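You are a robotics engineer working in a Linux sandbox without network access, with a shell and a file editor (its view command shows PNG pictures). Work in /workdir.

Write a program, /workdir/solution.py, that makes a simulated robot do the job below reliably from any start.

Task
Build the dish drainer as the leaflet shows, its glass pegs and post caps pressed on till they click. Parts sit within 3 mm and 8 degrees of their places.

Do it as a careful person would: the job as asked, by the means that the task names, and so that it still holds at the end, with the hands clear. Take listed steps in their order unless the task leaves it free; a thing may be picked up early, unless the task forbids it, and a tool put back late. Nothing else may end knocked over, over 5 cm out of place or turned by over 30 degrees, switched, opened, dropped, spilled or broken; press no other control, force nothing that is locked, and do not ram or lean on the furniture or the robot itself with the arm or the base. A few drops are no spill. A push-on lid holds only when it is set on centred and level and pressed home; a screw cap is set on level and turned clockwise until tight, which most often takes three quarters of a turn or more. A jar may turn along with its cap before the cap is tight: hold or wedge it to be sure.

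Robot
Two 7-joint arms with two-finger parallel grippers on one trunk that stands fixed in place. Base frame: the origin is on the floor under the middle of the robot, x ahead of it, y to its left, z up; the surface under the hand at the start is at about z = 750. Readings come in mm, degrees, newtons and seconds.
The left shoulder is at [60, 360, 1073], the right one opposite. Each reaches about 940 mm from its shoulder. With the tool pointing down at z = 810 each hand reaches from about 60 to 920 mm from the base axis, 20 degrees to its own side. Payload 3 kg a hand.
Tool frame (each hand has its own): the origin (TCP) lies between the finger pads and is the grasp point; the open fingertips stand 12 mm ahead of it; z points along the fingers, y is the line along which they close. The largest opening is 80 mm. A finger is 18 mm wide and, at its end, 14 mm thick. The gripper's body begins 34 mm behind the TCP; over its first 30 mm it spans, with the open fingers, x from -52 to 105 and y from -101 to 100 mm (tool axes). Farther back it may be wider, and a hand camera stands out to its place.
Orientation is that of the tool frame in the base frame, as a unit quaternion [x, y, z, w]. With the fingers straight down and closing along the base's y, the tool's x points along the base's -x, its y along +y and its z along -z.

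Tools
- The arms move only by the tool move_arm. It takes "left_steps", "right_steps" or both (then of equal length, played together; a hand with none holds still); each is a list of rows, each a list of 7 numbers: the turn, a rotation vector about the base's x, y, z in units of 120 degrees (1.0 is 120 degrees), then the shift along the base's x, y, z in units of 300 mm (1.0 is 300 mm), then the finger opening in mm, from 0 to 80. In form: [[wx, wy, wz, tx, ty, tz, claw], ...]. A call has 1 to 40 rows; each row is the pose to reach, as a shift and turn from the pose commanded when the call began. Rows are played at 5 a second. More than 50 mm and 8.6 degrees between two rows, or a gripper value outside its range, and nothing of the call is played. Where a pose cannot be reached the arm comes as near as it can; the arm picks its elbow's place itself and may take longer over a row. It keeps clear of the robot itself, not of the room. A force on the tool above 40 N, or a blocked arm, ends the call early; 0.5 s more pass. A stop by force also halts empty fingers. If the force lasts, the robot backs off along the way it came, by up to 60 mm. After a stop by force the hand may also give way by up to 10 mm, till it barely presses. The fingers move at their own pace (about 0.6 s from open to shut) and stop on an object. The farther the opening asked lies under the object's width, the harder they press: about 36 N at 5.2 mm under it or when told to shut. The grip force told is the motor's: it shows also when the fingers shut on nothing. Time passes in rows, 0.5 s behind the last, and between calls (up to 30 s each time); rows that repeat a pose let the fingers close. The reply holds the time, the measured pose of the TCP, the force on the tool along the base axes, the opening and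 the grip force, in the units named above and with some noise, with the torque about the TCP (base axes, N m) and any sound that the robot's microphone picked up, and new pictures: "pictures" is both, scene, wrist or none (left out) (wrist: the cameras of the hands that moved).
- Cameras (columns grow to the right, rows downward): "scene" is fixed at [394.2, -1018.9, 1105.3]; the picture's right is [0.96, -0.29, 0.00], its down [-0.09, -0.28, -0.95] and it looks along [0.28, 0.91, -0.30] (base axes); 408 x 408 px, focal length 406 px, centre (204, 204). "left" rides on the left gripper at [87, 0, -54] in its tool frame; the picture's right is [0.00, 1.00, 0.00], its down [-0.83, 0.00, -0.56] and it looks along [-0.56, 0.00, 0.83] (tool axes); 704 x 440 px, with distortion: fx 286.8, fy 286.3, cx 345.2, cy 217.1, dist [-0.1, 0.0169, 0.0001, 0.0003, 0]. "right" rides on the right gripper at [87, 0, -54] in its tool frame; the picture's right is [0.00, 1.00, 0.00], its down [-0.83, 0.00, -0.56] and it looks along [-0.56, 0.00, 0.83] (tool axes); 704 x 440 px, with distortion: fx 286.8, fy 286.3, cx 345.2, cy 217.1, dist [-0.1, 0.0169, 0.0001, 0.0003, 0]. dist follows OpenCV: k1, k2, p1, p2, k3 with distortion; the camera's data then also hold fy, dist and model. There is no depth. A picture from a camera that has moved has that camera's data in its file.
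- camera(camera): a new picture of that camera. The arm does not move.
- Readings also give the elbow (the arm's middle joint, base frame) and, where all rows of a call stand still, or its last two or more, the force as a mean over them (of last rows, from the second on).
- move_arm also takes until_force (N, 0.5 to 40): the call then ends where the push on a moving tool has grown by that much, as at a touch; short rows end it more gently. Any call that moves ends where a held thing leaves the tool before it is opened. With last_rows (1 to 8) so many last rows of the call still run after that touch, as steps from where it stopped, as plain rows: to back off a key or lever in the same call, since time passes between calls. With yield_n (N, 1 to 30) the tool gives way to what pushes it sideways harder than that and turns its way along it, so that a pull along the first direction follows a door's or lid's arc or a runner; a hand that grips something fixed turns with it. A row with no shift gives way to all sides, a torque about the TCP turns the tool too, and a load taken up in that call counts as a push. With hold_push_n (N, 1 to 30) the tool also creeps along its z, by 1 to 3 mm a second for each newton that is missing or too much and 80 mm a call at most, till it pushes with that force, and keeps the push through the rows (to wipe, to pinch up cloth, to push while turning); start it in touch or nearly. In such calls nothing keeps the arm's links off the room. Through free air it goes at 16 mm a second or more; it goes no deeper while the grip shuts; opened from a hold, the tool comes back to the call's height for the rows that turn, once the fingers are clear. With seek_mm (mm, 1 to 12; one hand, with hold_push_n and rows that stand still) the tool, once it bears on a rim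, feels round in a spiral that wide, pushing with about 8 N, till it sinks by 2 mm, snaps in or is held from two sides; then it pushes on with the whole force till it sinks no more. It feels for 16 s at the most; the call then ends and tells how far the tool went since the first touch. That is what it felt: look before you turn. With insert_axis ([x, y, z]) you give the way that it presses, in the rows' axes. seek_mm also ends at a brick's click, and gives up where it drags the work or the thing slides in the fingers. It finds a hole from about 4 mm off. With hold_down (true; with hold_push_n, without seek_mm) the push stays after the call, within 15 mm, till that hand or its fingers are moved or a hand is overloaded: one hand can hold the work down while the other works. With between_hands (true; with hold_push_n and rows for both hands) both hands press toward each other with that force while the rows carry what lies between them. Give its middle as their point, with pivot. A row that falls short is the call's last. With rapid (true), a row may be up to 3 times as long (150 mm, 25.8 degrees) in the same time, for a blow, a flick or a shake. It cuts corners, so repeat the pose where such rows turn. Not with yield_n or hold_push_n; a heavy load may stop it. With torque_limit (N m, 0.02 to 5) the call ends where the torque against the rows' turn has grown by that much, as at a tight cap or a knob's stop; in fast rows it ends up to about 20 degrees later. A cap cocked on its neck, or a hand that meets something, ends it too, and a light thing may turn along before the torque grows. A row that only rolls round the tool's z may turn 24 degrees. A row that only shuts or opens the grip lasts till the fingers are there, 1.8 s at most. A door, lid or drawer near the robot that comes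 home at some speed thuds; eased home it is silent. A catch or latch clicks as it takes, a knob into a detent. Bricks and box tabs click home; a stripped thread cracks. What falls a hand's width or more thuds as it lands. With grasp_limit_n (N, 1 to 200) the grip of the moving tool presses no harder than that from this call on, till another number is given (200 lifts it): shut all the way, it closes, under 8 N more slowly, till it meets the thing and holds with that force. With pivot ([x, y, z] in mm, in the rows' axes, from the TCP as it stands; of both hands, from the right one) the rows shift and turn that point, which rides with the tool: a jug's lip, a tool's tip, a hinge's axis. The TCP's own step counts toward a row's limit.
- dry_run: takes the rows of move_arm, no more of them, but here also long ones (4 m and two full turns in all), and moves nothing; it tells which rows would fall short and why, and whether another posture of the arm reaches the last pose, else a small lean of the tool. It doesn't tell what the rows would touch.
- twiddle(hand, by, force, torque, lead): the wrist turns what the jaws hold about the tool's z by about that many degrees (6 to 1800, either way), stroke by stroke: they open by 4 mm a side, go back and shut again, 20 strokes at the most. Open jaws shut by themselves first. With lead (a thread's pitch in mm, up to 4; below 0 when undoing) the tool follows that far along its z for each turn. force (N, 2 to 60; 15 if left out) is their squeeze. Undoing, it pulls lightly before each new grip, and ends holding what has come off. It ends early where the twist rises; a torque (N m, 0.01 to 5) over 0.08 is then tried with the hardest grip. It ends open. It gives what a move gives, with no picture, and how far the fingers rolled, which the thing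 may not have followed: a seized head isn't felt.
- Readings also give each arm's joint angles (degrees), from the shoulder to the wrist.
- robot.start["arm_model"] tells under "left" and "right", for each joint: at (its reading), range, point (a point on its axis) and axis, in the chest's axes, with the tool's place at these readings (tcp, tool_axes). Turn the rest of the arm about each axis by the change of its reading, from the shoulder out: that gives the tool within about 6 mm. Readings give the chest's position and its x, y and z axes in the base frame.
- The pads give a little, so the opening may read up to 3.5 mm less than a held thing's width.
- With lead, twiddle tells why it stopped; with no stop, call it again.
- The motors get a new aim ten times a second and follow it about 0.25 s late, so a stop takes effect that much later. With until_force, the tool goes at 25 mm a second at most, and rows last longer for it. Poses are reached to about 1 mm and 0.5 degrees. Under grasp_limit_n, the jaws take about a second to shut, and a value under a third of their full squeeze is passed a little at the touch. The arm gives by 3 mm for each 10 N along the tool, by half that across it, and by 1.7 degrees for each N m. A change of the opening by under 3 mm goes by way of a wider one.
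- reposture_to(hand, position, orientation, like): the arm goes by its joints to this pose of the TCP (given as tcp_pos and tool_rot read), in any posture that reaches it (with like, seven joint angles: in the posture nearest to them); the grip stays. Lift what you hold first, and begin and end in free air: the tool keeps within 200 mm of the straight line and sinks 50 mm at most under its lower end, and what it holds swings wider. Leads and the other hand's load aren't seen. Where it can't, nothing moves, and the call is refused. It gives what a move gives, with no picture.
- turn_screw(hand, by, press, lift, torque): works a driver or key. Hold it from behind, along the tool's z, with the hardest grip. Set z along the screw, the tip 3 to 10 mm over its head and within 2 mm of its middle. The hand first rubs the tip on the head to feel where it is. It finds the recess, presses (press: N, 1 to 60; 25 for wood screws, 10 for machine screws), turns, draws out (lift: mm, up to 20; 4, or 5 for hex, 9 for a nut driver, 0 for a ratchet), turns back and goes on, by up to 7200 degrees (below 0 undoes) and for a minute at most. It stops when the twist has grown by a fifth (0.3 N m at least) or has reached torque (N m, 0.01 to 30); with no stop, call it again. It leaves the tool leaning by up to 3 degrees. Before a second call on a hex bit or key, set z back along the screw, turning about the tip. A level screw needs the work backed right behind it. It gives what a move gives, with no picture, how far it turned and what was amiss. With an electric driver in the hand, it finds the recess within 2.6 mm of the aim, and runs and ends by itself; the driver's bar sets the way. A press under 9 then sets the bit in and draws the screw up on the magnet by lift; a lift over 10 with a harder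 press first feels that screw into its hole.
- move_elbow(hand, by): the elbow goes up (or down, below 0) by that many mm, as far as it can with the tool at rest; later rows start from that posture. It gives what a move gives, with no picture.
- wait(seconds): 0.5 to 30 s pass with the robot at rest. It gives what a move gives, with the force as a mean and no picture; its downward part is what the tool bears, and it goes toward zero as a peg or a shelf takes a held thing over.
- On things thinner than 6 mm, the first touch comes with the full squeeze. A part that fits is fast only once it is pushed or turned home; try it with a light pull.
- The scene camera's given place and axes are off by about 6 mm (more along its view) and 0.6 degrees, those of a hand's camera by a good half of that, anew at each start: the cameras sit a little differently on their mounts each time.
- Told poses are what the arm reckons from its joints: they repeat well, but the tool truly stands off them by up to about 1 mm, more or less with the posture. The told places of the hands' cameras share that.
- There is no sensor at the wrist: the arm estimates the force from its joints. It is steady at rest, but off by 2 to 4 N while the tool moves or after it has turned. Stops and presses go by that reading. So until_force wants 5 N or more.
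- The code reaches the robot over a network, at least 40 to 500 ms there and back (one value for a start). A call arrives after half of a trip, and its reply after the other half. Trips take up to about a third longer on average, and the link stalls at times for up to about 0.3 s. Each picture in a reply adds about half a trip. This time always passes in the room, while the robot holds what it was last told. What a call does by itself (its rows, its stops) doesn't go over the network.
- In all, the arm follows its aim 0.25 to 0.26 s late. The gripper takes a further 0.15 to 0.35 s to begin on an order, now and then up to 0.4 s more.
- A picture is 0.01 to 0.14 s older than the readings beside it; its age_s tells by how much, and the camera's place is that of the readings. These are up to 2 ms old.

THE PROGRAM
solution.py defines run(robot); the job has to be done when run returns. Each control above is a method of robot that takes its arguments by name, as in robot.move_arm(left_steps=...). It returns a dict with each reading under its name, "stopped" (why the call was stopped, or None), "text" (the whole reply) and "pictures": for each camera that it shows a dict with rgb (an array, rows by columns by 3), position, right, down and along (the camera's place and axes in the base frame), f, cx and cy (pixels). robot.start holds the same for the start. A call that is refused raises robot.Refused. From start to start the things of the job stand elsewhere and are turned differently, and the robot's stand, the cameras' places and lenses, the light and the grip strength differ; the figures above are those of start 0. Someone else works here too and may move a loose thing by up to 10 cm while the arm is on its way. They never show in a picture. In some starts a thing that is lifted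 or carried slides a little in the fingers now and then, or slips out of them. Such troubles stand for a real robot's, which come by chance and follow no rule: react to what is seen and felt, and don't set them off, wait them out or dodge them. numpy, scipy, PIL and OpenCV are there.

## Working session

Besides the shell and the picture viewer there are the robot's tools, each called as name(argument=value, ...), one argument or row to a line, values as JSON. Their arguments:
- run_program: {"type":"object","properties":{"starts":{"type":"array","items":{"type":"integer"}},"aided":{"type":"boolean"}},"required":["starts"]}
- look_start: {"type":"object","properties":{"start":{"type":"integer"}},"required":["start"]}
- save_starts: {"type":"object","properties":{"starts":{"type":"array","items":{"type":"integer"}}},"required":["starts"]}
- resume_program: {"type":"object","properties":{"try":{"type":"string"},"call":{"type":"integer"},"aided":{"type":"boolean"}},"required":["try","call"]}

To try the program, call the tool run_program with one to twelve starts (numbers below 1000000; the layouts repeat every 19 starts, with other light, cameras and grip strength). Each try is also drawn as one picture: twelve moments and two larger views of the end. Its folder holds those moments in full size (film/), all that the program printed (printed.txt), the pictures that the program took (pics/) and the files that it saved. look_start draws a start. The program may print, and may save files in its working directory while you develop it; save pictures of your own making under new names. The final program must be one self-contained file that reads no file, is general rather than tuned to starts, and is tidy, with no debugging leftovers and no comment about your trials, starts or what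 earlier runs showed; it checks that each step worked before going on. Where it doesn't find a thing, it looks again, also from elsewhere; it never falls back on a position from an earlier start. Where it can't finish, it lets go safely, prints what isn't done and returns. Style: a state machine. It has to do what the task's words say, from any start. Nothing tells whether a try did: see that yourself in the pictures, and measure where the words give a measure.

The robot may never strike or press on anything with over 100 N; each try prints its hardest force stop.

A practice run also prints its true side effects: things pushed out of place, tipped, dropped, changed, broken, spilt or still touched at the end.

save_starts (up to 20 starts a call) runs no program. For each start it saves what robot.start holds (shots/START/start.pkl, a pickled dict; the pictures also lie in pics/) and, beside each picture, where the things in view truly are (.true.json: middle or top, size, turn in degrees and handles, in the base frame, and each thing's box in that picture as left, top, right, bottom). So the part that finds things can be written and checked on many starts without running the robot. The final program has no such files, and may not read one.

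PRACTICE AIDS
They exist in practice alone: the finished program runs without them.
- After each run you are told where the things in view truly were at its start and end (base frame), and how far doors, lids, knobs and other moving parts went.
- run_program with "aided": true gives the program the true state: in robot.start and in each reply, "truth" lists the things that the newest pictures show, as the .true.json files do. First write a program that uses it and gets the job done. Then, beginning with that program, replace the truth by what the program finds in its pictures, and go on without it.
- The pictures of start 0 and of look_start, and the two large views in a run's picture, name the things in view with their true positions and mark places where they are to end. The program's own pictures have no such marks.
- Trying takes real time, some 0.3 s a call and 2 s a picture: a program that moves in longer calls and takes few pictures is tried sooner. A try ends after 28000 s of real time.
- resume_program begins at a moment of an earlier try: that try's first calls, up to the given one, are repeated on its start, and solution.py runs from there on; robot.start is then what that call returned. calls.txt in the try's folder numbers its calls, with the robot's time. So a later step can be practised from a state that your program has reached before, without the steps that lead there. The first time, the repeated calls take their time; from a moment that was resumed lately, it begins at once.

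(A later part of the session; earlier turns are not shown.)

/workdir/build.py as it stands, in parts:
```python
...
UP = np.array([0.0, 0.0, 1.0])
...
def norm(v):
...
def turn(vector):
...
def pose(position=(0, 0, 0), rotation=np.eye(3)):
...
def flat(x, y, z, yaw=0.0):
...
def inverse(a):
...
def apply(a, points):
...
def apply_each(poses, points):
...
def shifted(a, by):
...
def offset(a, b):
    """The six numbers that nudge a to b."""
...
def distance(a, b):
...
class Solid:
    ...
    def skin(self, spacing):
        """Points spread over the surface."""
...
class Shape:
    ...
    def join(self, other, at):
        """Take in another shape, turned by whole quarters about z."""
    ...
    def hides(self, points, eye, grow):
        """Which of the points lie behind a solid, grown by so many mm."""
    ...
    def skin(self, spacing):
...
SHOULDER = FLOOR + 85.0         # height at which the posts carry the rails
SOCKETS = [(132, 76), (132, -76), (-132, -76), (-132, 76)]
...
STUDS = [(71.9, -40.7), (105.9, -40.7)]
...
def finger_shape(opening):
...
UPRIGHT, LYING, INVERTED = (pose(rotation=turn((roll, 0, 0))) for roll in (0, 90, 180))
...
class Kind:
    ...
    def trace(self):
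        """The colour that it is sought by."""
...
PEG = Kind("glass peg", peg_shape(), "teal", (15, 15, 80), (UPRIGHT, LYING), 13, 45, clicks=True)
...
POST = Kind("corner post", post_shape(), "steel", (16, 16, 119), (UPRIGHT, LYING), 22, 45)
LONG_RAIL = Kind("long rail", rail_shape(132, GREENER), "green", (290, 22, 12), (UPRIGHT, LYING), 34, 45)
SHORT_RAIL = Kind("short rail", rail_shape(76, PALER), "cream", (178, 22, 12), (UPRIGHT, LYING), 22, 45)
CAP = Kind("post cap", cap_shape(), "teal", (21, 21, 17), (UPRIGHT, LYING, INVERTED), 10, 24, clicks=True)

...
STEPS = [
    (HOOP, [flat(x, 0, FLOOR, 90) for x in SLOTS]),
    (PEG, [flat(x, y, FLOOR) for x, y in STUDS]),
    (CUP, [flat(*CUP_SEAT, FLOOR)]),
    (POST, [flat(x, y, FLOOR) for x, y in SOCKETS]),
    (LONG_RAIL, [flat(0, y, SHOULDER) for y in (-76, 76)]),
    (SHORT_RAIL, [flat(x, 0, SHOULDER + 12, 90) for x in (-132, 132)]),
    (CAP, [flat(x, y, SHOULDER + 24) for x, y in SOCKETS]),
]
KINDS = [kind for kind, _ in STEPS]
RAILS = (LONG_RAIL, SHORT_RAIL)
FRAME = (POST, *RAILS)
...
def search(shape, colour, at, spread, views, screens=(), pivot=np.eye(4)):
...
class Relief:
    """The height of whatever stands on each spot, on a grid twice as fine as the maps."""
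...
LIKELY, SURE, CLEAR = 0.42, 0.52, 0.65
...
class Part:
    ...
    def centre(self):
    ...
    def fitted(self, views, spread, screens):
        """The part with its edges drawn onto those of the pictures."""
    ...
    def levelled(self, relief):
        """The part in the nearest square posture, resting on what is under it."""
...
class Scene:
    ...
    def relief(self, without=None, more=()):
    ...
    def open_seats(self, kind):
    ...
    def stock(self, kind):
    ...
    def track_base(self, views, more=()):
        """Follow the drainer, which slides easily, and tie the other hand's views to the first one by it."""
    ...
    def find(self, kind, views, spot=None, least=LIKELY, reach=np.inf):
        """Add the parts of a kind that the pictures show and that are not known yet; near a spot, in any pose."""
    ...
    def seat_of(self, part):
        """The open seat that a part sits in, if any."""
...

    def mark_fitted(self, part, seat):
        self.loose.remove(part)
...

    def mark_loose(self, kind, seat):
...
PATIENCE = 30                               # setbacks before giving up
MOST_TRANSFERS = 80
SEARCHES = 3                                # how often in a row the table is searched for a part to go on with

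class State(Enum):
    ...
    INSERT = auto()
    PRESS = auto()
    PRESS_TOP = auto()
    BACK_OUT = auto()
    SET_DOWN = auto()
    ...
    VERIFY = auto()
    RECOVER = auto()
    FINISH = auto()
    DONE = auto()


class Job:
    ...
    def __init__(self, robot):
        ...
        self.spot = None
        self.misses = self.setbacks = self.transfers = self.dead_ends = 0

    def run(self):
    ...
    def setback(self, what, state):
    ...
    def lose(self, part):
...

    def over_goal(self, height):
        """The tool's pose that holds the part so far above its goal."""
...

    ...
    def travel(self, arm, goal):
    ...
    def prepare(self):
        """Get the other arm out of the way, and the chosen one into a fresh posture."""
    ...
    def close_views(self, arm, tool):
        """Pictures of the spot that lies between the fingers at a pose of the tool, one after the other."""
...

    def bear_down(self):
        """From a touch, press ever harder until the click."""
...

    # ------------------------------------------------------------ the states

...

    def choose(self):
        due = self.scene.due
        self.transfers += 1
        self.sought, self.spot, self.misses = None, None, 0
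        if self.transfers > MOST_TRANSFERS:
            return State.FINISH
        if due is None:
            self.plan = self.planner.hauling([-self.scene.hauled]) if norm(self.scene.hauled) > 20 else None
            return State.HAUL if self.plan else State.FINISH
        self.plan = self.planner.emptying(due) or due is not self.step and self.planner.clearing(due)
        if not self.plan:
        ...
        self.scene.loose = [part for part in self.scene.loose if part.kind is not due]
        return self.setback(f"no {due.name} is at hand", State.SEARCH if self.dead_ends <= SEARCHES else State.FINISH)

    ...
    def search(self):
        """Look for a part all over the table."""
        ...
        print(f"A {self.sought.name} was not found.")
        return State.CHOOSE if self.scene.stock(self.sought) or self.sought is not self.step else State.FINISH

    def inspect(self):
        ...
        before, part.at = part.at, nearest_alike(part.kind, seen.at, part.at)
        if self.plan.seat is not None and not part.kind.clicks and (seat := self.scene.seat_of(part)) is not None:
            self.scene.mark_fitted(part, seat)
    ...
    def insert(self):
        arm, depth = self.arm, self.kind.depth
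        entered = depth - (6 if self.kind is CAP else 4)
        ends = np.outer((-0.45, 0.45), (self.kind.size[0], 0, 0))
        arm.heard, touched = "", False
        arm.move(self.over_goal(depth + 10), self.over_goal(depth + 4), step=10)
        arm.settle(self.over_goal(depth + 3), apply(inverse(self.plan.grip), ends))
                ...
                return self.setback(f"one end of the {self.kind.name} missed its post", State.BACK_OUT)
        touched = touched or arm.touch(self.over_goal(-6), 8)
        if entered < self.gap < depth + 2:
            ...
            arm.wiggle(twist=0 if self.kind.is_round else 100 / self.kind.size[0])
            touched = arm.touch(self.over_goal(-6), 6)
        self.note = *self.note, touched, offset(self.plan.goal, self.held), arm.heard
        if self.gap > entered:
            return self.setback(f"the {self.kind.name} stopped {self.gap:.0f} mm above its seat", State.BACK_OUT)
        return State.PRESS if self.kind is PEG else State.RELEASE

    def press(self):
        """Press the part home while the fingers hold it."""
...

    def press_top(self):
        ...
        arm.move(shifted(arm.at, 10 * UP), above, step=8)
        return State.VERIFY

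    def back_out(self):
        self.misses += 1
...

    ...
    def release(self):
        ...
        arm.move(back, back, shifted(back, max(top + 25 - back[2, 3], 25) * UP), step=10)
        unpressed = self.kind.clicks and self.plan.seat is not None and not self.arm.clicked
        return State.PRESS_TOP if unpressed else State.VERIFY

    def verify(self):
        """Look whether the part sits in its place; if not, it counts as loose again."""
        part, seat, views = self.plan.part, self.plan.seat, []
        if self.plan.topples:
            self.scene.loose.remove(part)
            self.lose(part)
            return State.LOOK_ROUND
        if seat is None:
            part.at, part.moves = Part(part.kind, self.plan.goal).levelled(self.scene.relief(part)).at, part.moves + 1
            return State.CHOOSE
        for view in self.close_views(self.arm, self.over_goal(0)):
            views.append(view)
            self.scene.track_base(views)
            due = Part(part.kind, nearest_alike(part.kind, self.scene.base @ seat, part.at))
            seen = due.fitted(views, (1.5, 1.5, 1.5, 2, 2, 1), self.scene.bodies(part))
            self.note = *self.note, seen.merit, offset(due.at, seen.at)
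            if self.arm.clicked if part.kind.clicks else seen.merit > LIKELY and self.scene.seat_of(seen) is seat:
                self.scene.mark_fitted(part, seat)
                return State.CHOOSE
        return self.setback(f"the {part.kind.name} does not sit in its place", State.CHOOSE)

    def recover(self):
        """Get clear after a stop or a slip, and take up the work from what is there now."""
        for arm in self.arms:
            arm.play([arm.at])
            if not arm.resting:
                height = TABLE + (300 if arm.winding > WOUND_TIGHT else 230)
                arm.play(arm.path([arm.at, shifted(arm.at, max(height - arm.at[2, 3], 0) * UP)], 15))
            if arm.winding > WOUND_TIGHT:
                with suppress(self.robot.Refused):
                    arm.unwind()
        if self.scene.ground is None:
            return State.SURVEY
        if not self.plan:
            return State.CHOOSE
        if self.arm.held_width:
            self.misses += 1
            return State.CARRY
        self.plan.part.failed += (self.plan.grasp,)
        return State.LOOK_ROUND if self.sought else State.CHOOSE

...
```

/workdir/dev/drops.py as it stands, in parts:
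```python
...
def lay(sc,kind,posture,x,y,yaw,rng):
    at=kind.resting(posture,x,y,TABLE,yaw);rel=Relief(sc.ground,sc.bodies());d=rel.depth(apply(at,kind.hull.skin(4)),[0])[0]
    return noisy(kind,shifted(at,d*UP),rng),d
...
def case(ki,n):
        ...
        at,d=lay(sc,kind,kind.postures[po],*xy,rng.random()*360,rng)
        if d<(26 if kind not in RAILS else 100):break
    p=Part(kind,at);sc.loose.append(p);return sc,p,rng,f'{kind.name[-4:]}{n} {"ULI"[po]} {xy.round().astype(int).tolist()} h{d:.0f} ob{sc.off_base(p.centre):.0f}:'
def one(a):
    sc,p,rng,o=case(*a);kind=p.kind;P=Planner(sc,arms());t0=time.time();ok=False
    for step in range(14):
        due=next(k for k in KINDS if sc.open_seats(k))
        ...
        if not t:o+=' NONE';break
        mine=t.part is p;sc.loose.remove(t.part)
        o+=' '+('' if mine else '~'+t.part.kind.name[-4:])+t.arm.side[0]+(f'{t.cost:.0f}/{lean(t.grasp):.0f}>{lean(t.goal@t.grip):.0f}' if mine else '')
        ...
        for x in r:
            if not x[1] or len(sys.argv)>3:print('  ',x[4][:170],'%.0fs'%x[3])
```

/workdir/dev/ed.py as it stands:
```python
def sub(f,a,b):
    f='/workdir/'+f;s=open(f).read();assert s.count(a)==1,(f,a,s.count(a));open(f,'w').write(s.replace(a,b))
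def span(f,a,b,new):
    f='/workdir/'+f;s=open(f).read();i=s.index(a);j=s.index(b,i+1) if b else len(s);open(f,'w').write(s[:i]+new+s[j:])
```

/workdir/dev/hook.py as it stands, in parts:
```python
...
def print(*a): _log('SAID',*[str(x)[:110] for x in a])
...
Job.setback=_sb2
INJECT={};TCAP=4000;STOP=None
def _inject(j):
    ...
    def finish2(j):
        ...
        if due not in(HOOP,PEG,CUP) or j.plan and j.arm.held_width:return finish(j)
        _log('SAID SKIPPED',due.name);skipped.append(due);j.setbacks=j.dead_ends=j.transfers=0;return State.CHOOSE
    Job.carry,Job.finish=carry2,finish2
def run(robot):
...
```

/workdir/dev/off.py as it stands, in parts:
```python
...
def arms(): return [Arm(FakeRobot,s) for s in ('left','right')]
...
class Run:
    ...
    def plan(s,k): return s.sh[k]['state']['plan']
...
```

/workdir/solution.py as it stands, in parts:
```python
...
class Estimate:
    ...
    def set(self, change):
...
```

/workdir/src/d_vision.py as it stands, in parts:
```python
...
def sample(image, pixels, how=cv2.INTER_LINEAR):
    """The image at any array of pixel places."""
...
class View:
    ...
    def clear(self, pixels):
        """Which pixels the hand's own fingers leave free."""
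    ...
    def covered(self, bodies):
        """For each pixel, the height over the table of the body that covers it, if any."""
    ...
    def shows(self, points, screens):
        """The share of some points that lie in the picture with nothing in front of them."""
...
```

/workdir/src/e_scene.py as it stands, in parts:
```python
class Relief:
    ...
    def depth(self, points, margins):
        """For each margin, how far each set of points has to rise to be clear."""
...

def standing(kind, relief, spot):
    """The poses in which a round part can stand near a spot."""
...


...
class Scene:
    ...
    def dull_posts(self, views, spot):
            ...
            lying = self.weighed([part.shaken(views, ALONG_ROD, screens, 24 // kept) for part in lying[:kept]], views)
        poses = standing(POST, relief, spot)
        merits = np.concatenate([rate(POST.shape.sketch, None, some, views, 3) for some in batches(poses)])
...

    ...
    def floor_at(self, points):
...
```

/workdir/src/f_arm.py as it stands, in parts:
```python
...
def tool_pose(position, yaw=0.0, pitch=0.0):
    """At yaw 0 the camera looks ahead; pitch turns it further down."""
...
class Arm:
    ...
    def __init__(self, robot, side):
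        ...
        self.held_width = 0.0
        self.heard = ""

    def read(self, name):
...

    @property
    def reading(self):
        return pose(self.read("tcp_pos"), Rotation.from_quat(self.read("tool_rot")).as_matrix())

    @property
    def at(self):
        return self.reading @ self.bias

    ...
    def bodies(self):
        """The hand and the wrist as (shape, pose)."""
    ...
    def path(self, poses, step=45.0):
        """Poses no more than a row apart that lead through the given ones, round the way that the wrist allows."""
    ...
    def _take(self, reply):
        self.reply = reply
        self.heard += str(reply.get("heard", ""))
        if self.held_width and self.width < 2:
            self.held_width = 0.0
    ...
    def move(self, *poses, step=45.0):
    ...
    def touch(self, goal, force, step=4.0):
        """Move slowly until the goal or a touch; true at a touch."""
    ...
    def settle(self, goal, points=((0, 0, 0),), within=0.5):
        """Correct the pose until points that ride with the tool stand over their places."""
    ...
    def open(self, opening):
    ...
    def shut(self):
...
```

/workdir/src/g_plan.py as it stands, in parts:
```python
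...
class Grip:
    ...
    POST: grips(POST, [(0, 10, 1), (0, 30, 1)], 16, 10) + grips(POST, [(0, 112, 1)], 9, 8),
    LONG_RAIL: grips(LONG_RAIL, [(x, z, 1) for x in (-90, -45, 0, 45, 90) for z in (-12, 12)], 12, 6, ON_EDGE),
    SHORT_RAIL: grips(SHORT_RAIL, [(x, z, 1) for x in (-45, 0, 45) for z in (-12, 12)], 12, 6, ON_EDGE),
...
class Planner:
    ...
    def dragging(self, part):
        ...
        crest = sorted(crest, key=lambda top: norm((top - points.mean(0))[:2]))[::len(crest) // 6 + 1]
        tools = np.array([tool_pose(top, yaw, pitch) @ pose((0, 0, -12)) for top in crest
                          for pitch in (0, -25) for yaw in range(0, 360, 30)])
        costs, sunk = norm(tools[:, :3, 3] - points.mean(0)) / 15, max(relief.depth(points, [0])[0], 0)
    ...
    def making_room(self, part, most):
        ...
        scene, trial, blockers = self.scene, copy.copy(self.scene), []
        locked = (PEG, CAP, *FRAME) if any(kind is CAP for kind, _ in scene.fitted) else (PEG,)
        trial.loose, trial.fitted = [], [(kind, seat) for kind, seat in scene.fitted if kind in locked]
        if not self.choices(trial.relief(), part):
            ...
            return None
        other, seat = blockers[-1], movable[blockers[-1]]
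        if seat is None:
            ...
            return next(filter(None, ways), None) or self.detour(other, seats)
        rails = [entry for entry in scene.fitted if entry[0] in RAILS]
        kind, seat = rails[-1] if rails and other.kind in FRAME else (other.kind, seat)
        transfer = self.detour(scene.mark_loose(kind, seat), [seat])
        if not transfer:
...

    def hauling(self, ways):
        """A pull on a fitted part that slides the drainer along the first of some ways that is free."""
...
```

```bash
cd /workdir; cut -c1-210 runs/020_start148/log.txt; python dev/lg.py 021_start147 choose;  python dev/lg.py 022_start144 choose; grep haul runs/020_start148/trace.txt | sed -n 5,12p | cut -c1-150
```

```text
choose  t1880 25s  == long rail left 1.23 [598.9 -5.8 850.9] -> [519.2 0.2 844.9] tilt 0 HAUL lean 0 0
   ! left 1926.40 pop, pop, pop  (522.30 2.30 851.90) 21.60
haul #0-5 t1943 3s  base (0.52 0.39 0.55 0.61) [-1.3 -69.2 0.3 0.1]
choose  t1943 1s  == post cap right 3.82 [808.0 -21.7 757.2] -> [691.5 121.4 869.1] tilt 0 seat lean 15 15
inspect #6-7 t1963 2s (0.75 [-0.3 0.9 0.5 -0.0 0.0 0.0])
grasp #8-8 t1976 0s (0.71)
   ! right 1980.30 None stopped in row 13 (right hand): the held thing left the tool; the commanded pose is now the measured one (691.80 121.00 918.00) 0.00
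SAID Setback: the post cap slipped out of the fingers
look_round #9-11 t1996 6s  missing (0 0 0 0 0 0 1) base (0.65 0.76 0.49) [0.9 0.1 0.1 0.0]
search #12-19 t2040 8s  ( cap (531 63 770) 90 0.80) missing (0 0 0 0 0 0 0) base (0.56 0.61 0.61 0.66) [-1.1 -0.1 -0.5 -0.0]
SAID Setback: no post cap is at hand
search #20-27 t2081 8s  ( cap (531 64 771) 90 0.79) missing (0 0 0 0 0 0 0) base (0.55 0.63 0.60 0.69) [-0.2 -0.1 -0.0 0.0]
SAID Setback: no post cap is at hand
search #28-35 t2123 9s  ( cap (531 64 771) 90 0.78) missing (0 0 0 0 0 0 0) base (0.55 0.61 0.59 0.68) [0.1 -0.1 0.0 -0.0]
SAID Setback: no post cap is at hand
search #36-43 t2165 9s  ( cap (531 64 771) 90 0.80) missing (0 0 0 0 0 0 0) base (0.56 0.64 0.62 0.69) [0.0 0.1 0.1 -0.0]
SAID Setback: no post cap is at hand
SAID Not done: 1 x post cap
021_start147 cap r3 [908 -235 757] -> [672 -345 758] t0 DOWN0 45/45; !the right arm fell short; cap r6 [907 -235 758] -> [545 -480 750] t0 DOWN0 45/45; !the right arm fell short; cap r7 [908 -235 757] -> [597 -480 750] t0 DOWN0 45/45; !the right arm fell short; cap r0 [907 -235 758] -> [832 -262 749] t0 DRAG 25/25; L#8 ( cap (910 -236 758) 0 .82); !A post cap was not found.; S#12 ; cap r3 [910 -235 757] -> [672 -345 758] t0 DOWN0 45/45; cap r1 [830 -349 758] t0 seat 0/0; i#32 .66 d1; cap r0 [627 -435 758] t0 seat 0/0; cap r0 [672 -345 766] t0 seat 0/0; !the post cap slipped out of the fingers; L#45 ( cap (596 -256 766) 0 .88); !A post cap was not found.; S#49 ; cap r1 [596 -256 766] t0 seat 0/0; !no post cap is at hand; !A post cap was not found.; S#71 ; !Not done: 1 x post cap
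022_start144 rail l1 [607 145 851] -> [487 142 845] t0 HAUL 0/0; cap r0 [811 -10 756] -> [794 31 756] t89 DRAG 25/25; L#8 ( cap (790 2 758) 177 .79); !A post cap was not found.; S#11 ; cap r10 [789 1 757] -> [611 -221 780] t177 TOPPLE 18/52; L#32 ( cap (611 -218 768) 90 .81); !A post cap was not found.; S#36 ; cap r2 [611 -217 768] -> [531 -123 768] t90 TOPPLE 15/52; L#57 ( cap (534 -125 767) 0 .88); !A post cap was not found.; S#61 ; cap l0 [534 -125 766] t0 seat 0/0; !no post cap is at hand; !A post cap was not found.; S#82 ; !Not done: 1 x post cap
1915.70 haul l 2 [653.5 -10.3 930.8] err [0.0 0.0 0.0] [-0.0 -0.0 0.2] F [-1.7 1.4 -0.8] w 38.00 q (25 35 8 90 -6 56 -59)  
1917.20 haul l 4 [598.9 -4.9 890.6] err [0.2 -0.6 0.4] [0.3 -0.3 -0.0] F [-1.4 0.3 0.4] w 38.00 q (26 30 9 104 -7 46 -56)  
1920.00 haul l 11 [598.9 -4.9 850.6] err [0.9 0.2 -0.1] [-0.2 -0.1 0.1] F [1.1 0.4 -0.6] w 38.00 q (26 34 9 104 -7 42 -56) {'until_force': 8} 
1921.60 haul l 3 [599.8 -4.7 850.5] err [0.0 0.2 0.0] [0.0 0.0 0.0] F [1.1 0.1 -0.3] w 21.60 q (26 34 9 104 -7 42 -56)  
1926.40 haul l 21 [519.1 1.2 850.6] err [3.2 0.8 1.3] [-0.3 -0.3 0.3] F [8.4 -0.3 -0.7] w 21.60 q (27 25 10 120 -7 35 -52) {'until_force': 25} ((heard
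1928.70 haul l 2 [522.4 1.9 851.9] err [0.7 0.1 -0.5] [0.0 0.0 0.0] F [0.7 0.4 -1.4] w 37.60 q (27 25 10 120 -7 35 -52)  
1930.50 haul l 6 [523.1 2.0 891.4] err [-4.3 -0.4 -1.3] [0.2 0.5 -0.0] F [-2.0 0.2 -0.6] w 37.60 q (27 20 11 120 -6 40 -52)  
1934.40 haul l 15 [578.8 -104.2 993.3] err [0.8 0.1 1.0] [0.3 0.4 0.1] F [3.1 0.2 -2.2] w 37.60 q (43 29 -1 90 -2 59 43)  
```

```bash
cd /workdir; cat > dev/t.py <<'E'
import glob,re
n=0;ins=[];pt=[];ver=[]
for d in sorted(glob.glob('/workdir/runs/01[679]_*')):
    cap=False
    for l in open(d+'/log.txt'):
        if l.startswith('choose'):cap='post cap' in l and ' seat ' in l
        if cap and l.startswith('insert'):ins.append(l)
        if cap and l.startswith('press_top'):pt.append(l)
        if cap and l.startswith('verify'):ver.append(l)
print(len(ins),sum('snap' in l for l in ins),sum('wiggle' in l for l in ins),len(pt))
print(''.join(ins[:5]+pt[:4]+ver[:3]))
import numpy as np
V=np.array([[float(x) for x in re.search(r'\(([\d.]+) \[(.*?)\]',l).group(0).replace('(','').replace('[','').replace(']','').split()] for l in ver])
np.set_printoptions(precision=2,suppress=True);print(np.percentile(V,[0,5,50,95,100],axis=0))
G=np.array([float(re.search(r'(True|False) \[(.*?)\]',l).group(2).split()[2]) for l in ins if 'snap' not in l]);print(np.sort(G)[::max(len(G)//15,1)])
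E
python dev/t.py; grep -c pop runs/01[4-9]*/log.txt | grep -v ":0"; grep -A2 " grasp r" runs/021_start147/trace.txt | grep "out of reach" | cut -c1-330 | head -3;  grep " drag r" runs/021_start147/trace.txt | cut -c1-150
```

```text
91 84 3 2
insert  t1017 0s (True [0.4 0.6 -0.4 0.1 -0.1 0.0] snap)
insert  t1050 0s (True [0.8 -0.2 -0.7 0.1 -0.5 0.1] snap)
insert  t1087 0s (True [0.5 -0.3 0.1 -0.2 -0.1 0.0] snap)
insert  t1120 0s (True [0.3 -0.2 -0.5 -0.3 -0.1 0.0] snap)
insert  t950 0s (True [0.0 0.4 -0.7 0.3 -0.1 -0.0] snap)
press_top  t1170 0s ([0.7 0.3 -1.9])
press_top  t1534 0s ([-0.2 0.0 2.6])
verify #126-126 t1022 0s (0.76 [0.1 -0.1 0.0 1.1 -0.0 -0.0]) base (0.66) [-0.1 0.1 -0.2 0.0]
verify #131-131 t1056 0s (0.77 [0.3 0.0 -0.4 0.5 0.1 0.0]) base (0.73) [-0.2 -0.2 0.1 -0.1]
verify #136-136 t1093 0s (0.62 [0.2 0.9 -0.5 0.0 0.4 0.0]) base (0.64) [0.6 0.3 -0.1 0.1]

[[ 0.18 -1.1  -1.2  -1.1  -0.8  -1.    0.  ]
 [ 0.57 -0.7  -0.46 -0.8  -0.56 -0.7   0.  ]
 [ 0.74  0.    0.1  -0.3   0.    0.1   0.  ]
 [ 0.81  0.7   0.7   0.36  1.02  0.76  0.  ]
 [ 0.83  1.    1.1   0.6   1.4   1.    0.  ]]
[-0.5  0.1  0.8  2.3  5.3  6.2  6.2]
2264.70 grasp r 4 [907.9 -235.5 786.5] err [-1.6 0.7 16.5] [-0.1 -0.0 -0.3] F [-1.5 0.4 2.0] w 36.60 q (-30 100 77 57 -71 32 -208)  ((right hand out of reach, approached as far as the arm can row 4 (row 4: joint 2, 7 at its end (1 is at the shoulder); short by 16.0 mm and 0.0 degre))
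2265.50 grasp r 1 [907.9 -235.5 786.5] err [-3.1 0.6 8.8] [-0.2 -0.1 -0.9] F [-1.9 1.0 2.2] w 36.60 q (-30 100 76 57 -71 31 -208)  ((right hand out of reach, approached as far as the arm can row 1 (row 1: joint 2, 7 at its end (1 is at the shoulder); short by 10.0 mm and 1.0 degre))
2309.30 grasp r 4 [908.0 -235.5 786.3] err [-1.3 -0.2 16.0] [-0.1 0.0 -0.3] F [-1.5 0.5 2.9] w 36.60 q (-30 100 77 56 -71 32 -209)  ((right hand out of reach, approached as far as the arm can row 4 (row 4: joint 2, 7 at its end (1 is at the shoulder); short by 16.0 mm and 1.0 degre))
2385.70 drag r 3 [839.6 -205.1 850.4] err [0.1 -0.1 0.1] [0.0 0.0 0.0] F [-1.0 0.5 2.2] w 0.00 q (16 51 -7 81 29 26 -40)  
2387.30 drag r 4 [897.8 -235.9 797.2] err [0.1 -0.2 0.3] [-0.1 0.0 0.1] F [-2.3 0.6 3.1] w 0.00 q (12 70 -7 55 26 34 -39)  
2390.70 drag r 15 [897.8 -235.9 769.2] err [1.1 0.3 10.2] [-0.1 -0.3 0.1] F [0.2 -1.3 -1.6] w 0.00 q (11 72 -6 53 26 33 -39) {'until_force': 6} ((stop
2395.70 drag r 22 [822.1 -263.4 777.4] err [-1.8 -0.4 0.4] [0.0 0.0 -0.1] F [0.2 1.6 0.0] w 0.00 q (8 55 0 86 31 18 -50) {'until_force': 20} 
2397.10 drag r 4 [820.3 -263.8 807.8] err [-0.2 -0.1 -0.9] [-0.0 -0.0 0.1] F [1.5 1.6 0.2] w 0.00 q (9 51 -1 88 30 19 -49)  
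```

```bash
cd /workdir; export OMP_NUM_THREADS=1; python - <<'E'
import sys;sys.path.insert(0,'dev')
from ed import *
J,A,P,S,M=('src/'+f+'.py' for f in('h_job','f_arm','g_plan','e_scene','c_models'))
sub(M,"(UPRIGHT, LYING, INVERTED), 10, 24, clicks=True)","(UPRIGHT, LYING, INVERTED), 8, 24, clicks=True)")
sub(M,"    (CAP, [flat(x, y, SHOULDER + 24) for x, y in SOCKETS]),","    (CAP, [flat(x, y, SHOULDER + 26) for x, y in SOCKETS]),      # a little proud, until they are pressed")
span(A,'''    @property
    def clicked(''','''    @property
    def resting''','')
sub(A,'''        self.heard = ""
''','''        self.clicks = 0         # catches that were heard to take, less those that came undone
''')
sub(A,'''        self.heard += str(reply.get("heard", ""))
''','''        heard = str(reply.get("heard"))
        self.clicks += heard.count("snap") + heard.count("click") - heard.count("pop")
''')
sub(P,'''tool_pose(top, yaw, pitch) @ pose((0, 0, -12)) for top in crest
                          for pitch in (0, -25) for''','''tool_pose(top, yaw, pitch) @ pose((-edge, 0, -12)) for top in crest
                          for pitch, edge in ((0, 0), (-25, 6.5)) for''')
sub(P,'''        locked = (PEG, CAP, *FRAME) if any(kind is CAP for kind, _ in scene.fitted) else (PEG,)
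''','''        locked = (PEG, CAP, *FRAME) if sum(arm.clicks for arm in self.arms) > len(STUDS) else (PEG,)
''')
sub(P,'''        rails = [entry for entry in scene.fitted if entry[0] in RAILS]
        kind, seat = rails[-1] if rails and other.kind in FRAME else (other.kind, seat)
''','''        kind, seat = scene.topmost(other.kind, seat)
''')
sub(S,'''    def mark_fitted(''','''    def topmost(self, kind, seat):
        """The fitted part that has to come off first if this one is to come off."""
        for other, place in self.fitted:
            if kind in FRAME and KINDS.index(other) > KINDS.index(kind) and (seat[:2, 3] * place[:2, 3] >= 0).all():
                return self.topmost(other, place)
        return kind, seat

    def mark_fitted(''')
sub(J,'''    PRESS = auto()
    PRESS_TOP = auto()
''','''    PRESS_PEG = auto()
''')
sub(J,'''    RECOVER = auto()
''','''    WRAP_UP = auto()
    PRESS_CAP = auto()
    RECOVER = auto()
''')
sub(J,'''        self.misses = self.setbacks = self.transfers = self.dead_ends = 0
''','''        self.misses = self.setbacks = self.transfers = self.dead_ends = self.presses = 0
''')
sub(J,'''    def over_goal(self, height):''','''    @property
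    def clicks_owed(self):
        """How many fitted parts have not been heard to click yet."""
        return sum(kind.clicks for kind, _ in self.scene.fitted) - sum(arm.clicks for arm in self.arms)

    def over_goal(self, height):''')
span(J,'    def bear_down(','    # ------------------------------------------------------------ the states','''    def bear_down(self, owed):
        """From a touch, press ever harder until fewer clicks than so many are owed."""
        lowest = shifted(self.arm.at, -16 * UP)
        for force in (14, 20, 26):
            if self.clicks_owed >= owed and self.arm.read("force")[2] < 30:
                self.arm.touch(lowest, max(force - self.arm.read("force")[2], 5), step=1.5)
                self.note = *self.note, force, (self.arm.at - lowest)[:3, 3] - 16 * UP, self.arm.read("force")[2], self.clicks_owed

    def confirm_seat(self):
        """Look whether the part sits in its place; only then does it count as fitted."""
        part, seat, views = self.plan.part, self.plan.seat, []
        for view in self.close_views(self.arm, self.over_goal(0)):
            views.append(view)
            self.scene.track_base(views)
            due = Part(part.kind, nearest_alike(part.kind, self.scene.base @ seat, part.at))
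            seen = due.fitted(views, (1.5, 1.5, 1.5, 2, 2, 1), self.scene.bodies(part))
            self.note = *self.note, seen.merit, offset(due.at, seen.at)
            if self.clicks_owed < 0 if part.kind is PEG else seen.merit > LIKELY and self.scene.seat_of(seen) is seat:
                self.scene.mark_fitted(part, seat)
                return True
        return False

''')
span(J,'    def choose(','        self.plan = self.planner.emptying','''    def choose(self):
        due = self.scene.due
        self.transfers += 1
        self.sought, self.spot, self.misses = None, None, 0
        if due is None or self.transfers > MOST_TRANSFERS or self.dead_ends > SEARCHES:
            return State.WRAP_UP
''')
sub(J,'State.SEARCH if self.dead_ends <= SEARCHES else State.FINISH)','State.SEARCH if self.dead_ends <= SEARCHES else State.CHOOSE)')
sub(J,'''        return State.CHOOSE if self.scene.stock(self.sought) or self.sought is not self.step else State.FINISH
''','''        return State.CHOOSE
''')
sub(J,'and not part.kind.clicks and (seat','and part.kind is not PEG and (seat')
sub(J,'''        entered = depth - (6 if self.kind is CAP else 4)
''','''        entered, lowest = (2.5, 1) if self.kind is CAP else (depth - 4, -6)
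''')
sub(J,'''        arm.heard, touched = "", False
''','''        touched = False
''')
sub(J,'touched or arm.touch(self.over_goal(-6), 8)','touched or arm.touch(self.over_goal(lowest), 8)')
sub(J,'touched = arm.touch(self.over_goal(-6), 6)','touched = arm.touch(self.over_goal(lowest), 6)')
sub(J,'self.held), arm.heard','self.held), self.clicks_owed')
sub(J,'State.PRESS if self.kind','State.PRESS_PEG if self.kind')
span(J,'    def press(self):','    def back_out(','''    def press_peg(self):
        """Press the peg home while the fingers hold it."""
        self.bear_down(0)
        return State.RELEASE

''')
sub(J,'''        unpressed = self.kind.clicks and self.plan.seat is not None and not self.arm.clicked
        return State.PRESS_TOP if unpressed else State.VERIFY
''','''        return State.VERIFY
''')
span(J,'    def verify(self):','    def recover(','''    def verify(self):
        part = self.plan.part
        if self.plan.topples:
            self.scene.loose.remove(part)
            self.lose(part)
            return State.LOOK_ROUND
        if self.plan.seat is None:
            part.at, part.moves = Part(part.kind, self.plan.goal).levelled(self.scene.relief(part)).at, part.moves + 1
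        elif not self.confirm_seat():
            return self.setback(f"the {part.kind.name} does not sit in its place", State.CHOOSE)
        return State.CHOOSE

    def wrap_up(self):
        """Slide the drainer back if it was moved, then go round the caps until all have clicked.
        They are pressed last, because up to then the frame can be opened for a part that falls into it."""
        scene = self.scene
        self.plan = self.planner.hauling([-scene.hauled]) if norm(scene.hauled) > 20 else None
        if self.plan:
            return State.HAUL
        seats = [seat for seat in dict(STEPS)[CAP] if any(seat is taken for _, taken in scene.fitted)]
        if self.clicks_owed <= 0 or self.presses >= PRESS_ROUNDS * len(seats):
            return State.FINISH
        seat = seats[self.presses % len(seats)]
        self.presses += 1
        cap = scene.mark_loose(CAP, seat)
        self.plan = self.planner.direct(scene.relief(cap), cap, [seat])[0]
        return State.PRESS_CAP if self.plan else self.setback("a post cap is out of reach", State.CHOOSE)

    def press_cap(self):
        """Press the cap home with the tips of the shut fingers."""
        arm, tool = self.arm, self.over_goal(0)
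        self.prepare()
        if not self.confirm_seat():
            return self.setback("a post cap is no longer in its place", State.CHOOSE)
        owed, top = self.clicks_owed, apply(self.scene.base @ self.plan.seat, CAP.size[2] * UP)
        tips = apply(tool, finger_shape(0).skin(4))
        contact = shifted(tool, top - tips[tips[:, 2] < tips[:, 2].min() + 1].mean(0))
        arm.shut()
        self.travel(arm, shifted(contact, 20 * UP))
        arm.move(shifted(contact, 7 * UP), step=7)
        arm.settle(shifted(contact, 6 * UP), within=1.0)
        if arm.touch(shifted(contact, -10 * UP), 6, step=2):
            self.note = *self.note, (arm.at - contact)[:3, 3], self.clicks_owed
            self.bear_down(owed)
        arm.move(shifted(arm.at, 10 * UP), shifted(contact, 40 * UP), step=8)
        return State.WRAP_UP

''')
sub(J,'''MOST_TRANSFERS = 80
''','''MOST_TRANSFERS = 90
PRESS_ROUNDS = 3
''')
sub('dev/drops.py',"for step in range(14):","for step in range(40):")
sub('dev/drops.py',"        mine=t.part is p;","        if t.hauls:sc.base=shifted(sc.base,.88*(t.goal-t.part.at)[:3,3]);o+=' HAUL';continue\n        mine=t.part is p;")
sub('dev/drops.py',"x[4][:170]","x[4][:260]")
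E
grep -n "heard\|clicked" src/*.py; cd dev; time python drops.py 6 16 v
```

```text
src/f_arm.py:49:        self.clicks = 0         # catches that were heard to take, less those that came undone
src/f_arm.py:133:        heard = str(reply.get("heard"))
src/f_arm.py:134:        self.clicks += heard.count("snap") + heard.count("click") - heard.count("pop")
src/h_job.py:102:        """How many fitted parts have not been heard to click yet."""
src/h_job.py:496:        """Slide the drainer back if it was moved, then go round the caps until all have clicked.
post cap 15 / 16 steps 2.9 tmax 33
    cap0 U [624, 41] h0 ob12: HAUL l7/45>45 22s
    cap1 U [824, -196] h22 ob38: HAUL r4/15>15 19s
    cap2 U [805, -238] h8 ob245: ~ capl ~ capr r1/0>0 22s
    cap3 I [713, -122] h18 ob69: r14/30>60[L] r6/45>45 6s
    cap4 U [457, -83] h8 ob94: l1/0>0 1s
    cap5 L [774, -222] h8 ob132: r6/0>1[L] r6/46>45 2s
    cap6 L [485, -214] h8 ob112: r8/0>1[L] r6/45>45 3s
    cap7 U [594, -473] h0 ob301: ~ capr r0/0>0 1s
    cap8 L [714, -15] h18 ob8: HAUL r3/45>22[TU] ~ capr[L] ~ capr ~ capr ~ capl l0/1>0 26s
    cap9 I [622, -97] h10 ob-48: ~ capr ~ capr[L] ~ capr ~ capr NONE 14s
    cap10 U [537, -322] h18 ob153: ~ capr ~ capr r1/1>0 4s
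    cap11 I [596, -225] h8 ob91: r12/60>30[L] ~ capr[dragL] ~ capr[L] ~ capr r6/45>45 13s
    cap12 U [763, -343] h25 ob290: ~ capr r0/1>0 1s
    cap13 U [788, -44] h0 ob67: ~ capr[L] ~ capr HAUL r5/15>15 33s
    cap14 I [696, -152] h8 ob138: r10/45>21[TL] r8/47>45 10s
    cap15 I [714, -124] h8 ob117: r13/31>60[L] l9/30>60 4s
real	1m38.146s
user	2m55.657s
sys	0m6.310s
```

```bash
cd /workdir/dev; export OMP_NUM_THREADS=1; python - <<'E'
from ed import *
sub('dev/drops.py',"        po=int(","        if os.environ.get('IN'):xy=apply(sc.base,(rng.uniform(-145,145),rng.uniform(-90,90),0))[:2]\n        po=int(")
sub('dev/drops.py',"        if d<(26 if","        if d<(13 if os.environ.get('IN') else 26 if")
sub('dev/drops.py',"{xy.round().astype(int).tolist()} h","{apply(inverse(sc.base),p.centre)[:2].round().astype(int).tolist()} h")
E
time IN=1 timeout 560 python drops.py 6 12 v | sed 's/~ cap/c/g;s/~rail/R/g;s/\[U\]/^/g'
```

```text
post cap 0 / 12 steps 3.5 tmax 82
    cap0 U [92, -53] h10 ob-42: cr^ cr cl NONE 15s
    cap1 U [88, -51] h10 ob-44: NONE 2s
    cap2 I [57, -54] h10 ob-41: cl cr NONE 6s
    cap3 L [86, -50] h10 ob-45: HAUL cr cr NONE 27s
    cap4 U [80, -25] h10 ob-70: cr NONE 5s
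    cap5 I [76, -13] h10 ob-74: HAUL cl NONE 73s
    cap6 L [60, -12] h10 ob-83: cr NONE 2s
    cap7 L [104, -19] h10 ob-46: cr NONE 2s
    cap8 L [69, -22] h10 ob-73: cr[L] cr HAUL cl cr NONE 38s
    cap9 U [62, -10] h10 ob-85: cr cr[L] cr cr NONE 33s
    cap10 U [75, -12] h10 ob-75: cr cr cr NONE 54s
    cap11 I [57, -14] h10 ob-81: cr[dragL] cr[L] cr cr cr NONE 82s
real	3m22.986s
user	5m49.810s
sys	0m11.030s
```

```bash
cd /workdir/dev; export OMP_NUM_THREADS=1; python - <<'E'
from ed import *
sub('dev/drops.py',"rel=Relief(sc.ground,sc.bodies())","rel=Relief(sc.ground,[b for b in sc.bodies() if kind is not CAP or b[1][2,3]<800])")
E
time IN=1 timeout 560 python drops.py 6 12 v | sed 's/~ cap/c/g;s/~rail/R/g;s/\[U\]/^/g'
```

```text
real	9m20.016s
user	0m1.831s
sys	0m0.049s
```

```bash
cd /workdir/dev; pkill -f drops.py; tail -n 9 cache/drops.log | sed 's/~ cap/c/g;s/~rail/R/g;s/\[U\]/^/g' | cut -c1-250
```

```text
 cap5 I [76, -13] h10 ob-74: HAUL cl NONE 73s
 cap6 L [60, -12] h10 ob-83: cr NONE 2s
 cap7 L [104, -19] h10 ob-46: cr NONE 2s
 cap8 L [69, -22] h10 ob-73: cr[L] cr HAUL cl cr NONE 38s
 cap9 U [62, -10] h10 ob-85: cr cr[L] cr cr NONE 33s
 cap10 U [75, -12] h10 ob-75: cr cr cr NONE 54s
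 cap11 I [57, -14] h10 ob-81: cr[dragL] cr[L] cr cr cr NONE 82s
 cap0 U [37, -68] h10 ob-27: cr^ cr cl NONE 117s
 cap1 U [109, 64] h10 ob-31: NONE 21s
```

```bash
cd /workdir/dev; export OMP_NUM_THREADS=1; cat > t.py <<'E'
from drops import *
def chk(sc,p,o):
    P=Planner(sc,arms());tr=copy.copy(sc);tr.loose=[];tr.fitted=[e for e in sc.fitted if e[0] is PEG];t=time.time()
    n=len(P.choices(tr.relief(),p));d=not n and Planner(tr,arms()).dragging(p) is not None
    r=P.making_room(p,np.inf) if n else None
    print(o,p.centre.round(),'bare',n,d,r and (r.part.kind.name,r.goal[:3,3]),'%.0fs'%(time.time()-t),flush=True)
R=Run('020_start148');sc=R.scene(43);sc.find(CAP,[R.view(k) for k in range(36,44)]);chk(sc,sc.loose[-1],'real')
for n in range(14):
    sc,p,_,o=case(6,n);chk(sc,p,o)
E
timeout 300 python t.py
```

```text
Traceback (most recent call last):
  File "/workdir/dev/t.py", line 7, in <module>
    R=Run('020_start148');sc=R.scene(43);sc.find(CAP,[R.view(k) for k in range(36,44)]);chk(sc,sc.loose[-1],'real')
                             ~~~~~~~^^^^
  File "/workdir/dev/off.py", line 73, in scene
    t=s.sh[k]['state'];sc=Scene();sc.base,sc.ground,sc.table=t['base'],s.D['ground'],s.D['table']
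                                                                       ~~~^^^^^^^^^^
KeyError: 'ground'
```

```bash
cd /workdir/dev; export OMP_NUM_THREADS=1; sed -i "s/^R=Run('020_start148');/R=Run('020_start148');G=loadrun('019_start148');R.D.update(ground=G['ground'],table=G['table']);/" t.py; IN=1 timeout 300 python t.py
```

```text
real [531.  63. 769.] bare 2 False ('post cap', array([ 575., -480.,  750.])) 3s
 cap0 U [37, -68] h10 ob-27: [720.  97. 768.] bare 18 False None 6s
 cap1 U [109, 64] h10 ob-31: [ 530. -138.  768.] bare 17 False None 6s
 cap2 I [-47, 73] h10 ob-22: [759.  25. 768.] bare 21 False None 7s
 cap3 I [10, 68] h10 ob-27: [698.  87. 768.] bare 17 False ('plate hoop', array([605. , 532.5, 750. ])) 6s
 cap4 L [65, -82] h11 ob-13: [645.  32. 772.] bare 0 False None 1s
 cap5 I [133, 0] h10 ob-17: [706. -73. 769.] bare 10 False ('post cap', array([657.5, 487.5, 750. ])) 7s
 cap6 I [123, -2] h10 ob-27: [657.  -6. 768.] bare 9 False None 6s
 cap7 U [121, 43] h10 ob-29: [ 519. -116.  769.] bare 22 False None 6s
 cap8 L [69, -22] h10 ob-73: [605.  74. 770.] bare 0 True None 1s
 cap9 L [-129, -37] h10 ob-21: [648. 120. 770.] bare 0 False None 0s
 cap10 U [-100, 66] h10 ob-29: [ 738. -153.  768.] bare 16 False None 9s
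 cap11 L [31, -67] h10 ob-28: [543.  43. 770.] bare 0 False None 0s
 cap12 U [92, 79] h10 ob-16: [660.   5. 768.] bare 14 False ('post cap', array([522.5, 517.5, 750. ])) 7s
 cap13 U [129, -52] h10 ob-21: [575.  14. 769.] bare 4 False None 9s
```

```bash
cd /workdir/dev; export OMP_NUM_THREADS=1; cat > t.py <<'E'
from drops import *
d0=Planner.detour
def d1(s,part,seats,limit=np.inf):
    r=d0(s,part,seats,limit);now=s.scene.relief(part);ch=s.choices(now,part)
    print('  detour',part.kind.name,part.centre.round(),len(ch),r and r.cost,len(resting_places(part.kind,UPRIGHT,s.scene.inland,[now],[s.arms])));return r
Planner.detour=d1
for n in (0,1,2,6):
    sc,p,_,o=case(6,n);print(o);Planner(sc,arms()).making_room(p,np.inf)
E
IN=1 timeout 300 python t.py
```

```text
 cap0 U [37, -68] h10 ob-27:
  detour plate hoop [710. 164. 796.] 0 None 337
 cap1 U [109, 64] h10 ob-31:
  detour cutlery cup [ 553. -101.  804.] 0 None 102
 cap2 I [-47, 73] h10 ob-22:
  detour short rail [827. 114. 863.] 13 None 167
 cap6 I [123, -2] h10 ob-27:
  detour cutlery cup [621.  22. 804.] 0 None 132
```

```bash
cd /workdir/dev; export OMP_NUM_THREADS=1; python - <<'E'
from ed import *
P='src/g_plan.py'
span(P,'        other, seat = blockers[-1], movable','    def hauling(','''        rails = [other for other in movable if other.kind in RAILS and movable[other] is not None]
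        return next(filter(None, (self.removal(other, movable[other], part) for other in blockers[::-1] + rails)), None)

    def removal(self, other, seat, part):
        """A transfer toward taking another part, loose or in a seat, out of the way of one."""
        scene = self.scene
        if seat is None:
            seats = sorted(scene.open_seats(other.kind), key=lambda place: -distance(scene.base @ place, part.at))
            ways = self.direct(scene.relief(other), other, seats) if other.kind is part.kind is scene.due else []
            return next(filter(None, ways), None) or self.detour(other, seats)
        kind, seat = scene.topmost(other.kind, seat)
        transfer = self.detour(scene.mark_loose(kind, seat), [seat])
        if not transfer:
            scene.mark_fitted(scene.loose[-1], seat)
        return transfer

''')
sub(P,'''    LONG_RAIL: grips(LONG_RAIL, [(x, z, 1)''','''    CAP: [Grip(CAP.middle @ pose(rotation=turn((roll, 0, 0))), 17, 8, 1) for roll in (-90, 90)],
    LONG_RAIL: grips(LONG_RAIL, [(x, z, 1)''')
E
cat > t.py <<'E'
from drops import *
import cProfile,pstats
pr=cProfile.Profile();pr.enable();print(one((6,int(sys.argv[1]))));pr.disable()
if len(sys.argv)>2:pstats.Stats(pr).sort_stats('cumtime').print_stats(16)
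E
(IN=1 timeout 400 python t.py 11 > /tmp/a.txt & IN=1 timeout 400 python t.py 5 p > /tmp/b.txt; wait); cat /tmp/a.txt /tmp/b.txt | sed 's/~ cap/c/g;s/~rail/R/g;s/\[U\]/^/g' | cut -c1-330 | grep -v '^$'
```

```text
(6, False, 5, 28.723631858825684, ' cap11 L [31, -67] h10 ob-28: cr[L] cr cr cr NONE')
(6, False, 7, 283.405277967453, ' cap5 I [133, 0] h10 ob-17: cl^ cr^ HAUL cl cl cr NONE')
         240589747 function calls (240589566 primitive calls) in 283.796 seconds
   Ordered by: cumulative time
   List reduced from 292 to 16 due to restriction <16>
   ncalls  tottime  percall  cumtime  percall filename:lineno(function)
        1    0.000    0.000  283.798  283.798 /workdir/dev/drops.py:18(one)
        7    0.003    0.000  283.404   40.486 /workdir/build.py:2239(next_transfer)
        8    0.001    0.000  271.092   33.886 /workdir/build.py:2210(freeing)
      589    1.333    0.002  222.796    0.378 /workdir/build.py:2058(choices)
     1178   18.695    0.016  221.461    0.188 /workdir/build.py:1885(grasps)
        8    0.076    0.009  160.431   20.054 /workdir/build.py:2115(dragging)
       15    0.057    0.004  106.979    7.132 /workdir/build.py:2143(making_room)
   997352    3.327    0.000   68.284    0.000 /workdir/build.py:94(swing)
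       18    0.009    0.001   57.992    3.222 /workdir/build.py:2086(detour)
   180683   18.210    0.000   57.935    0.000 /workdir/build.py:1030(depth)
1802/1642    0.000    0.000   54.612    0.033 {built-in method builtins.next}
       13    0.000    0.000   54.611    4.201 /workdir/build.py:2159(<genexpr>)
       10    0.004    0.000   54.611    5.461 /workdir/build.py:2161(removal)
    58772    0.862    0.000   52.475    0.001 /workdir/build.py:1846(hand_cost)
     1493    0.524    0.000   48.786    0.033 /workdir/build.py:1925(best_transfer)
    57910    0.422    0.000   47.724    0.001 /workdir/build.py:1856(release_cost)
```

```bash
cd /workdir; cat > dev/t.py <<'E'
import glob,re,collections
C=collections.Counter()
for d in sorted(glob.glob('/workdir/runs/01[3-9]_*')+glob.glob('/workdir/runs/02*')):
    try:T=open(d+'/trace.txt').read().split('\n')
    except:continue
    for i,l in enumerate(T):
        if 'left the tool' in l and 'inject' not in l:C[l.split()[1]]+=1
print(C)
E
python dev/t.py
```

```text
Counter({'carry': 23, 'recover': 4})
```

```bash
cd /workdir; cat mk.sh; cat > mk.sh <<'E'
#!/bin/bash
cd /workdir
if [ "$1" = final ]; then cat src/*.py | grep -v -E '^\s+self\.(note|tried|quality) = ' > solution.py; else cat src/*.py dev/hook.py > solution.py; fi
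python -c "import ast;ast.parse(open('solution.py').read())"
E
./mk.sh final; awk 'length>120{print FILENAME":"FNR": "$0}' src/*.py | grep -v self.note; cat > dev/lint.py <<'E'
import ast,re,collections
s=open('/workdir/solution.py').read();t=ast.parse(s);W=collections.Counter()
for n in ast.walk(t):
    if isinstance(n,ast.Name) and isinstance(n.ctx,ast.Load):W[n.id]+=1
    if isinstance(n,ast.Attribute) and isinstance(n.ctx,ast.Load):W[n.attr]+=1
D=set()
for n in ast.walk(t):
    if isinstance(n,(ast.FunctionDef,ast.ClassDef)):D.add(n.name)
    if isinstance(n,ast.Name) and isinstance(n.ctx,ast.Store):D.add(n.id)
    if isinstance(n,ast.Attribute) and isinstance(n.ctx,ast.Store):D.add(n.attr)
    if isinstance(n,ast.alias):D.add(n.asname or n.name)
print('unused',[d for d in D if not W[d] and not W[d.upper()] and d[0]!='_'])
import builtins
args={a.arg for n in ast.walk(t) if isinstance(n,ast.arguments) for a in n.args+n.kwonlyargs+[x for x in(n.vararg,n.kwarg) if x]}
print('undefined',{n.id for n in ast.walk(t) if isinstance(n,ast.Name) and n.id not in D|args and not hasattr(builtins,n.id)})
for f in ast.walk(t):
    if isinstance(f,ast.FunctionDef):
        L={n.id for n in ast.walk(f) if isinstance(n,ast.Name) and isinstance(n.ctx,ast.Load)}
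        u={n.id for n in ast.walk(f) if isinstance(n,ast.Name) and isinstance(n.ctx,ast.Store)}|{a.arg for a in f.args.args}
        if u-L-{'_','self'}:print(f.name,u-L-{'_','self'})
E
python dev/lint.py
```

```text
#!/bin/bash
cd /workdir; if [ "$1" = final ]; then cat src/*.py > solution.py; else cat src/*.py dev/hook.py > solution.py; fi; python -m py_compile solution.py
src/d_vision.py:196:             self.open &= ~view.gripper.hides(apply(inverse(view.tool) @ body.at, points), view.camera.mount[:3, 3], -0.4)
src/d_vision.py:321:     seen &= (view.clear(across[1:8]) & (sample(view.covered([*screens, *view.screens]), across[1:8]) < heights + 10)).all(0)
src/e_scene.py:276:             at = search(frame, None, self.base, (reach, reach, 0, 0, 0, reach / 3), views, screens) if reach else self.base
src/e_scene.py:299:         due, found = (apply_each(inverse(at) @ np.array(poses), POST.size[2] * UP[None])[:, 0] for poses in (posts, seen))
src/e_scene.py:447:                 misfits = [(-relief.depth(half, [1.25])[0], (self.floor_at(half) - half[:, 2]).max()) for half in halves]
src/e_scene.py:485:                 near = [view for view in views if distance(view.eye, part.at) < 350 and view.shows(points, screens) > 0.7]
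src/g_plan.py:352:                     first = onward < min(limit, cost_of(best) - 1) and best_transfer(choices, now, variants(kind, place))
unused []
undefined {'trouble'}
standing {'kind'}
```

```bash
cd /workdir; python - <<'E'
import sys;sys.path.insert(0,'dev')
from ed import *
V,S,P='src/d_vision.py','src/e_scene.py','src/g_plan.py'
sub(V,'''            self.open &= ~view.gripper.hides(apply(inverse(view.tool) @ body.at, points), view.camera.mount[:3, 3], -0.4)''','''            in_tool = apply(inverse(view.tool) @ body.at, points)
            self.open &= ~view.gripper.hides(in_tool, view.camera.mount[:3, 3], -0.4)''')
sub(V,'''    seen &= (view.clear(across[1:8]) & (sample(view.covered([*screens, *view.screens]), across[1:8]) < heights + 10)).all(0)''','''    cover = sample(view.covered([*screens, *view.screens]), across[1:8])
    seen &= (view.clear(across[1:8]) & (cover < heights + 10)).all(0)''')
sub(S,'''            at = search(frame, None, self.base, (reach, reach, 0, 0, 0, reach / 3), views, screens) if reach else self.base''','''            spread = (reach, reach, 0, 0, 0, reach / 3)
            at = search(frame, None, self.base, spread, views, screens) if reach else self.base''')
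sub(S,'''        due, found = (apply_each(inverse(at) @ np.array(poses), POST.size[2] * UP[None])[:, 0] for poses in (posts, seen))''','''        due, found = (apply_each(inverse(at) @ poses, POST.size[2] * UP[None])[:, 0] for poses in (posts, seen))''')
sub(S,'''                misfits = [(-relief.depth(half, [1.25])[0], (self.floor_at(half) - half[:, 2]).max()) for half in halves]''','''                misfits = [(-relief.depth(half, [1.25])[0], max(self.floor_at(half) - half[:, 2])) for half in halves]''')
sub(S,'''                near = [view for view in views if distance(view.eye, part.at) < 350 and view.shows(points, screens) > 0.7]''','''                near = [view for view in views
                        if distance(view.eye, part.at) < 350 and view.shows(points, screens) > 0.7]''')
sub(P,'''                    first = onward < min(limit, cost_of(best) - 1) and best_transfer(choices, now, variants(kind, place))''','''                    worthwhile = onward < min(limit, cost_of(best) - 1)
                    first = worthwhile and best_transfer(choices, now, variants(kind, place))''')
sub(S,'def standing(kind, relief, spot):','def standing(relief, spot):')
sub(S,'standing(POST, relief, spot)','standing(relief, spot)')
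sub('dev/hook.py','INJECT={};TCAP=4000','INJECT=dict(cap=1.5);TCAP=2800')
E
./mk.sh; cp -r src dev/src_023
```

```text
(no output)
```

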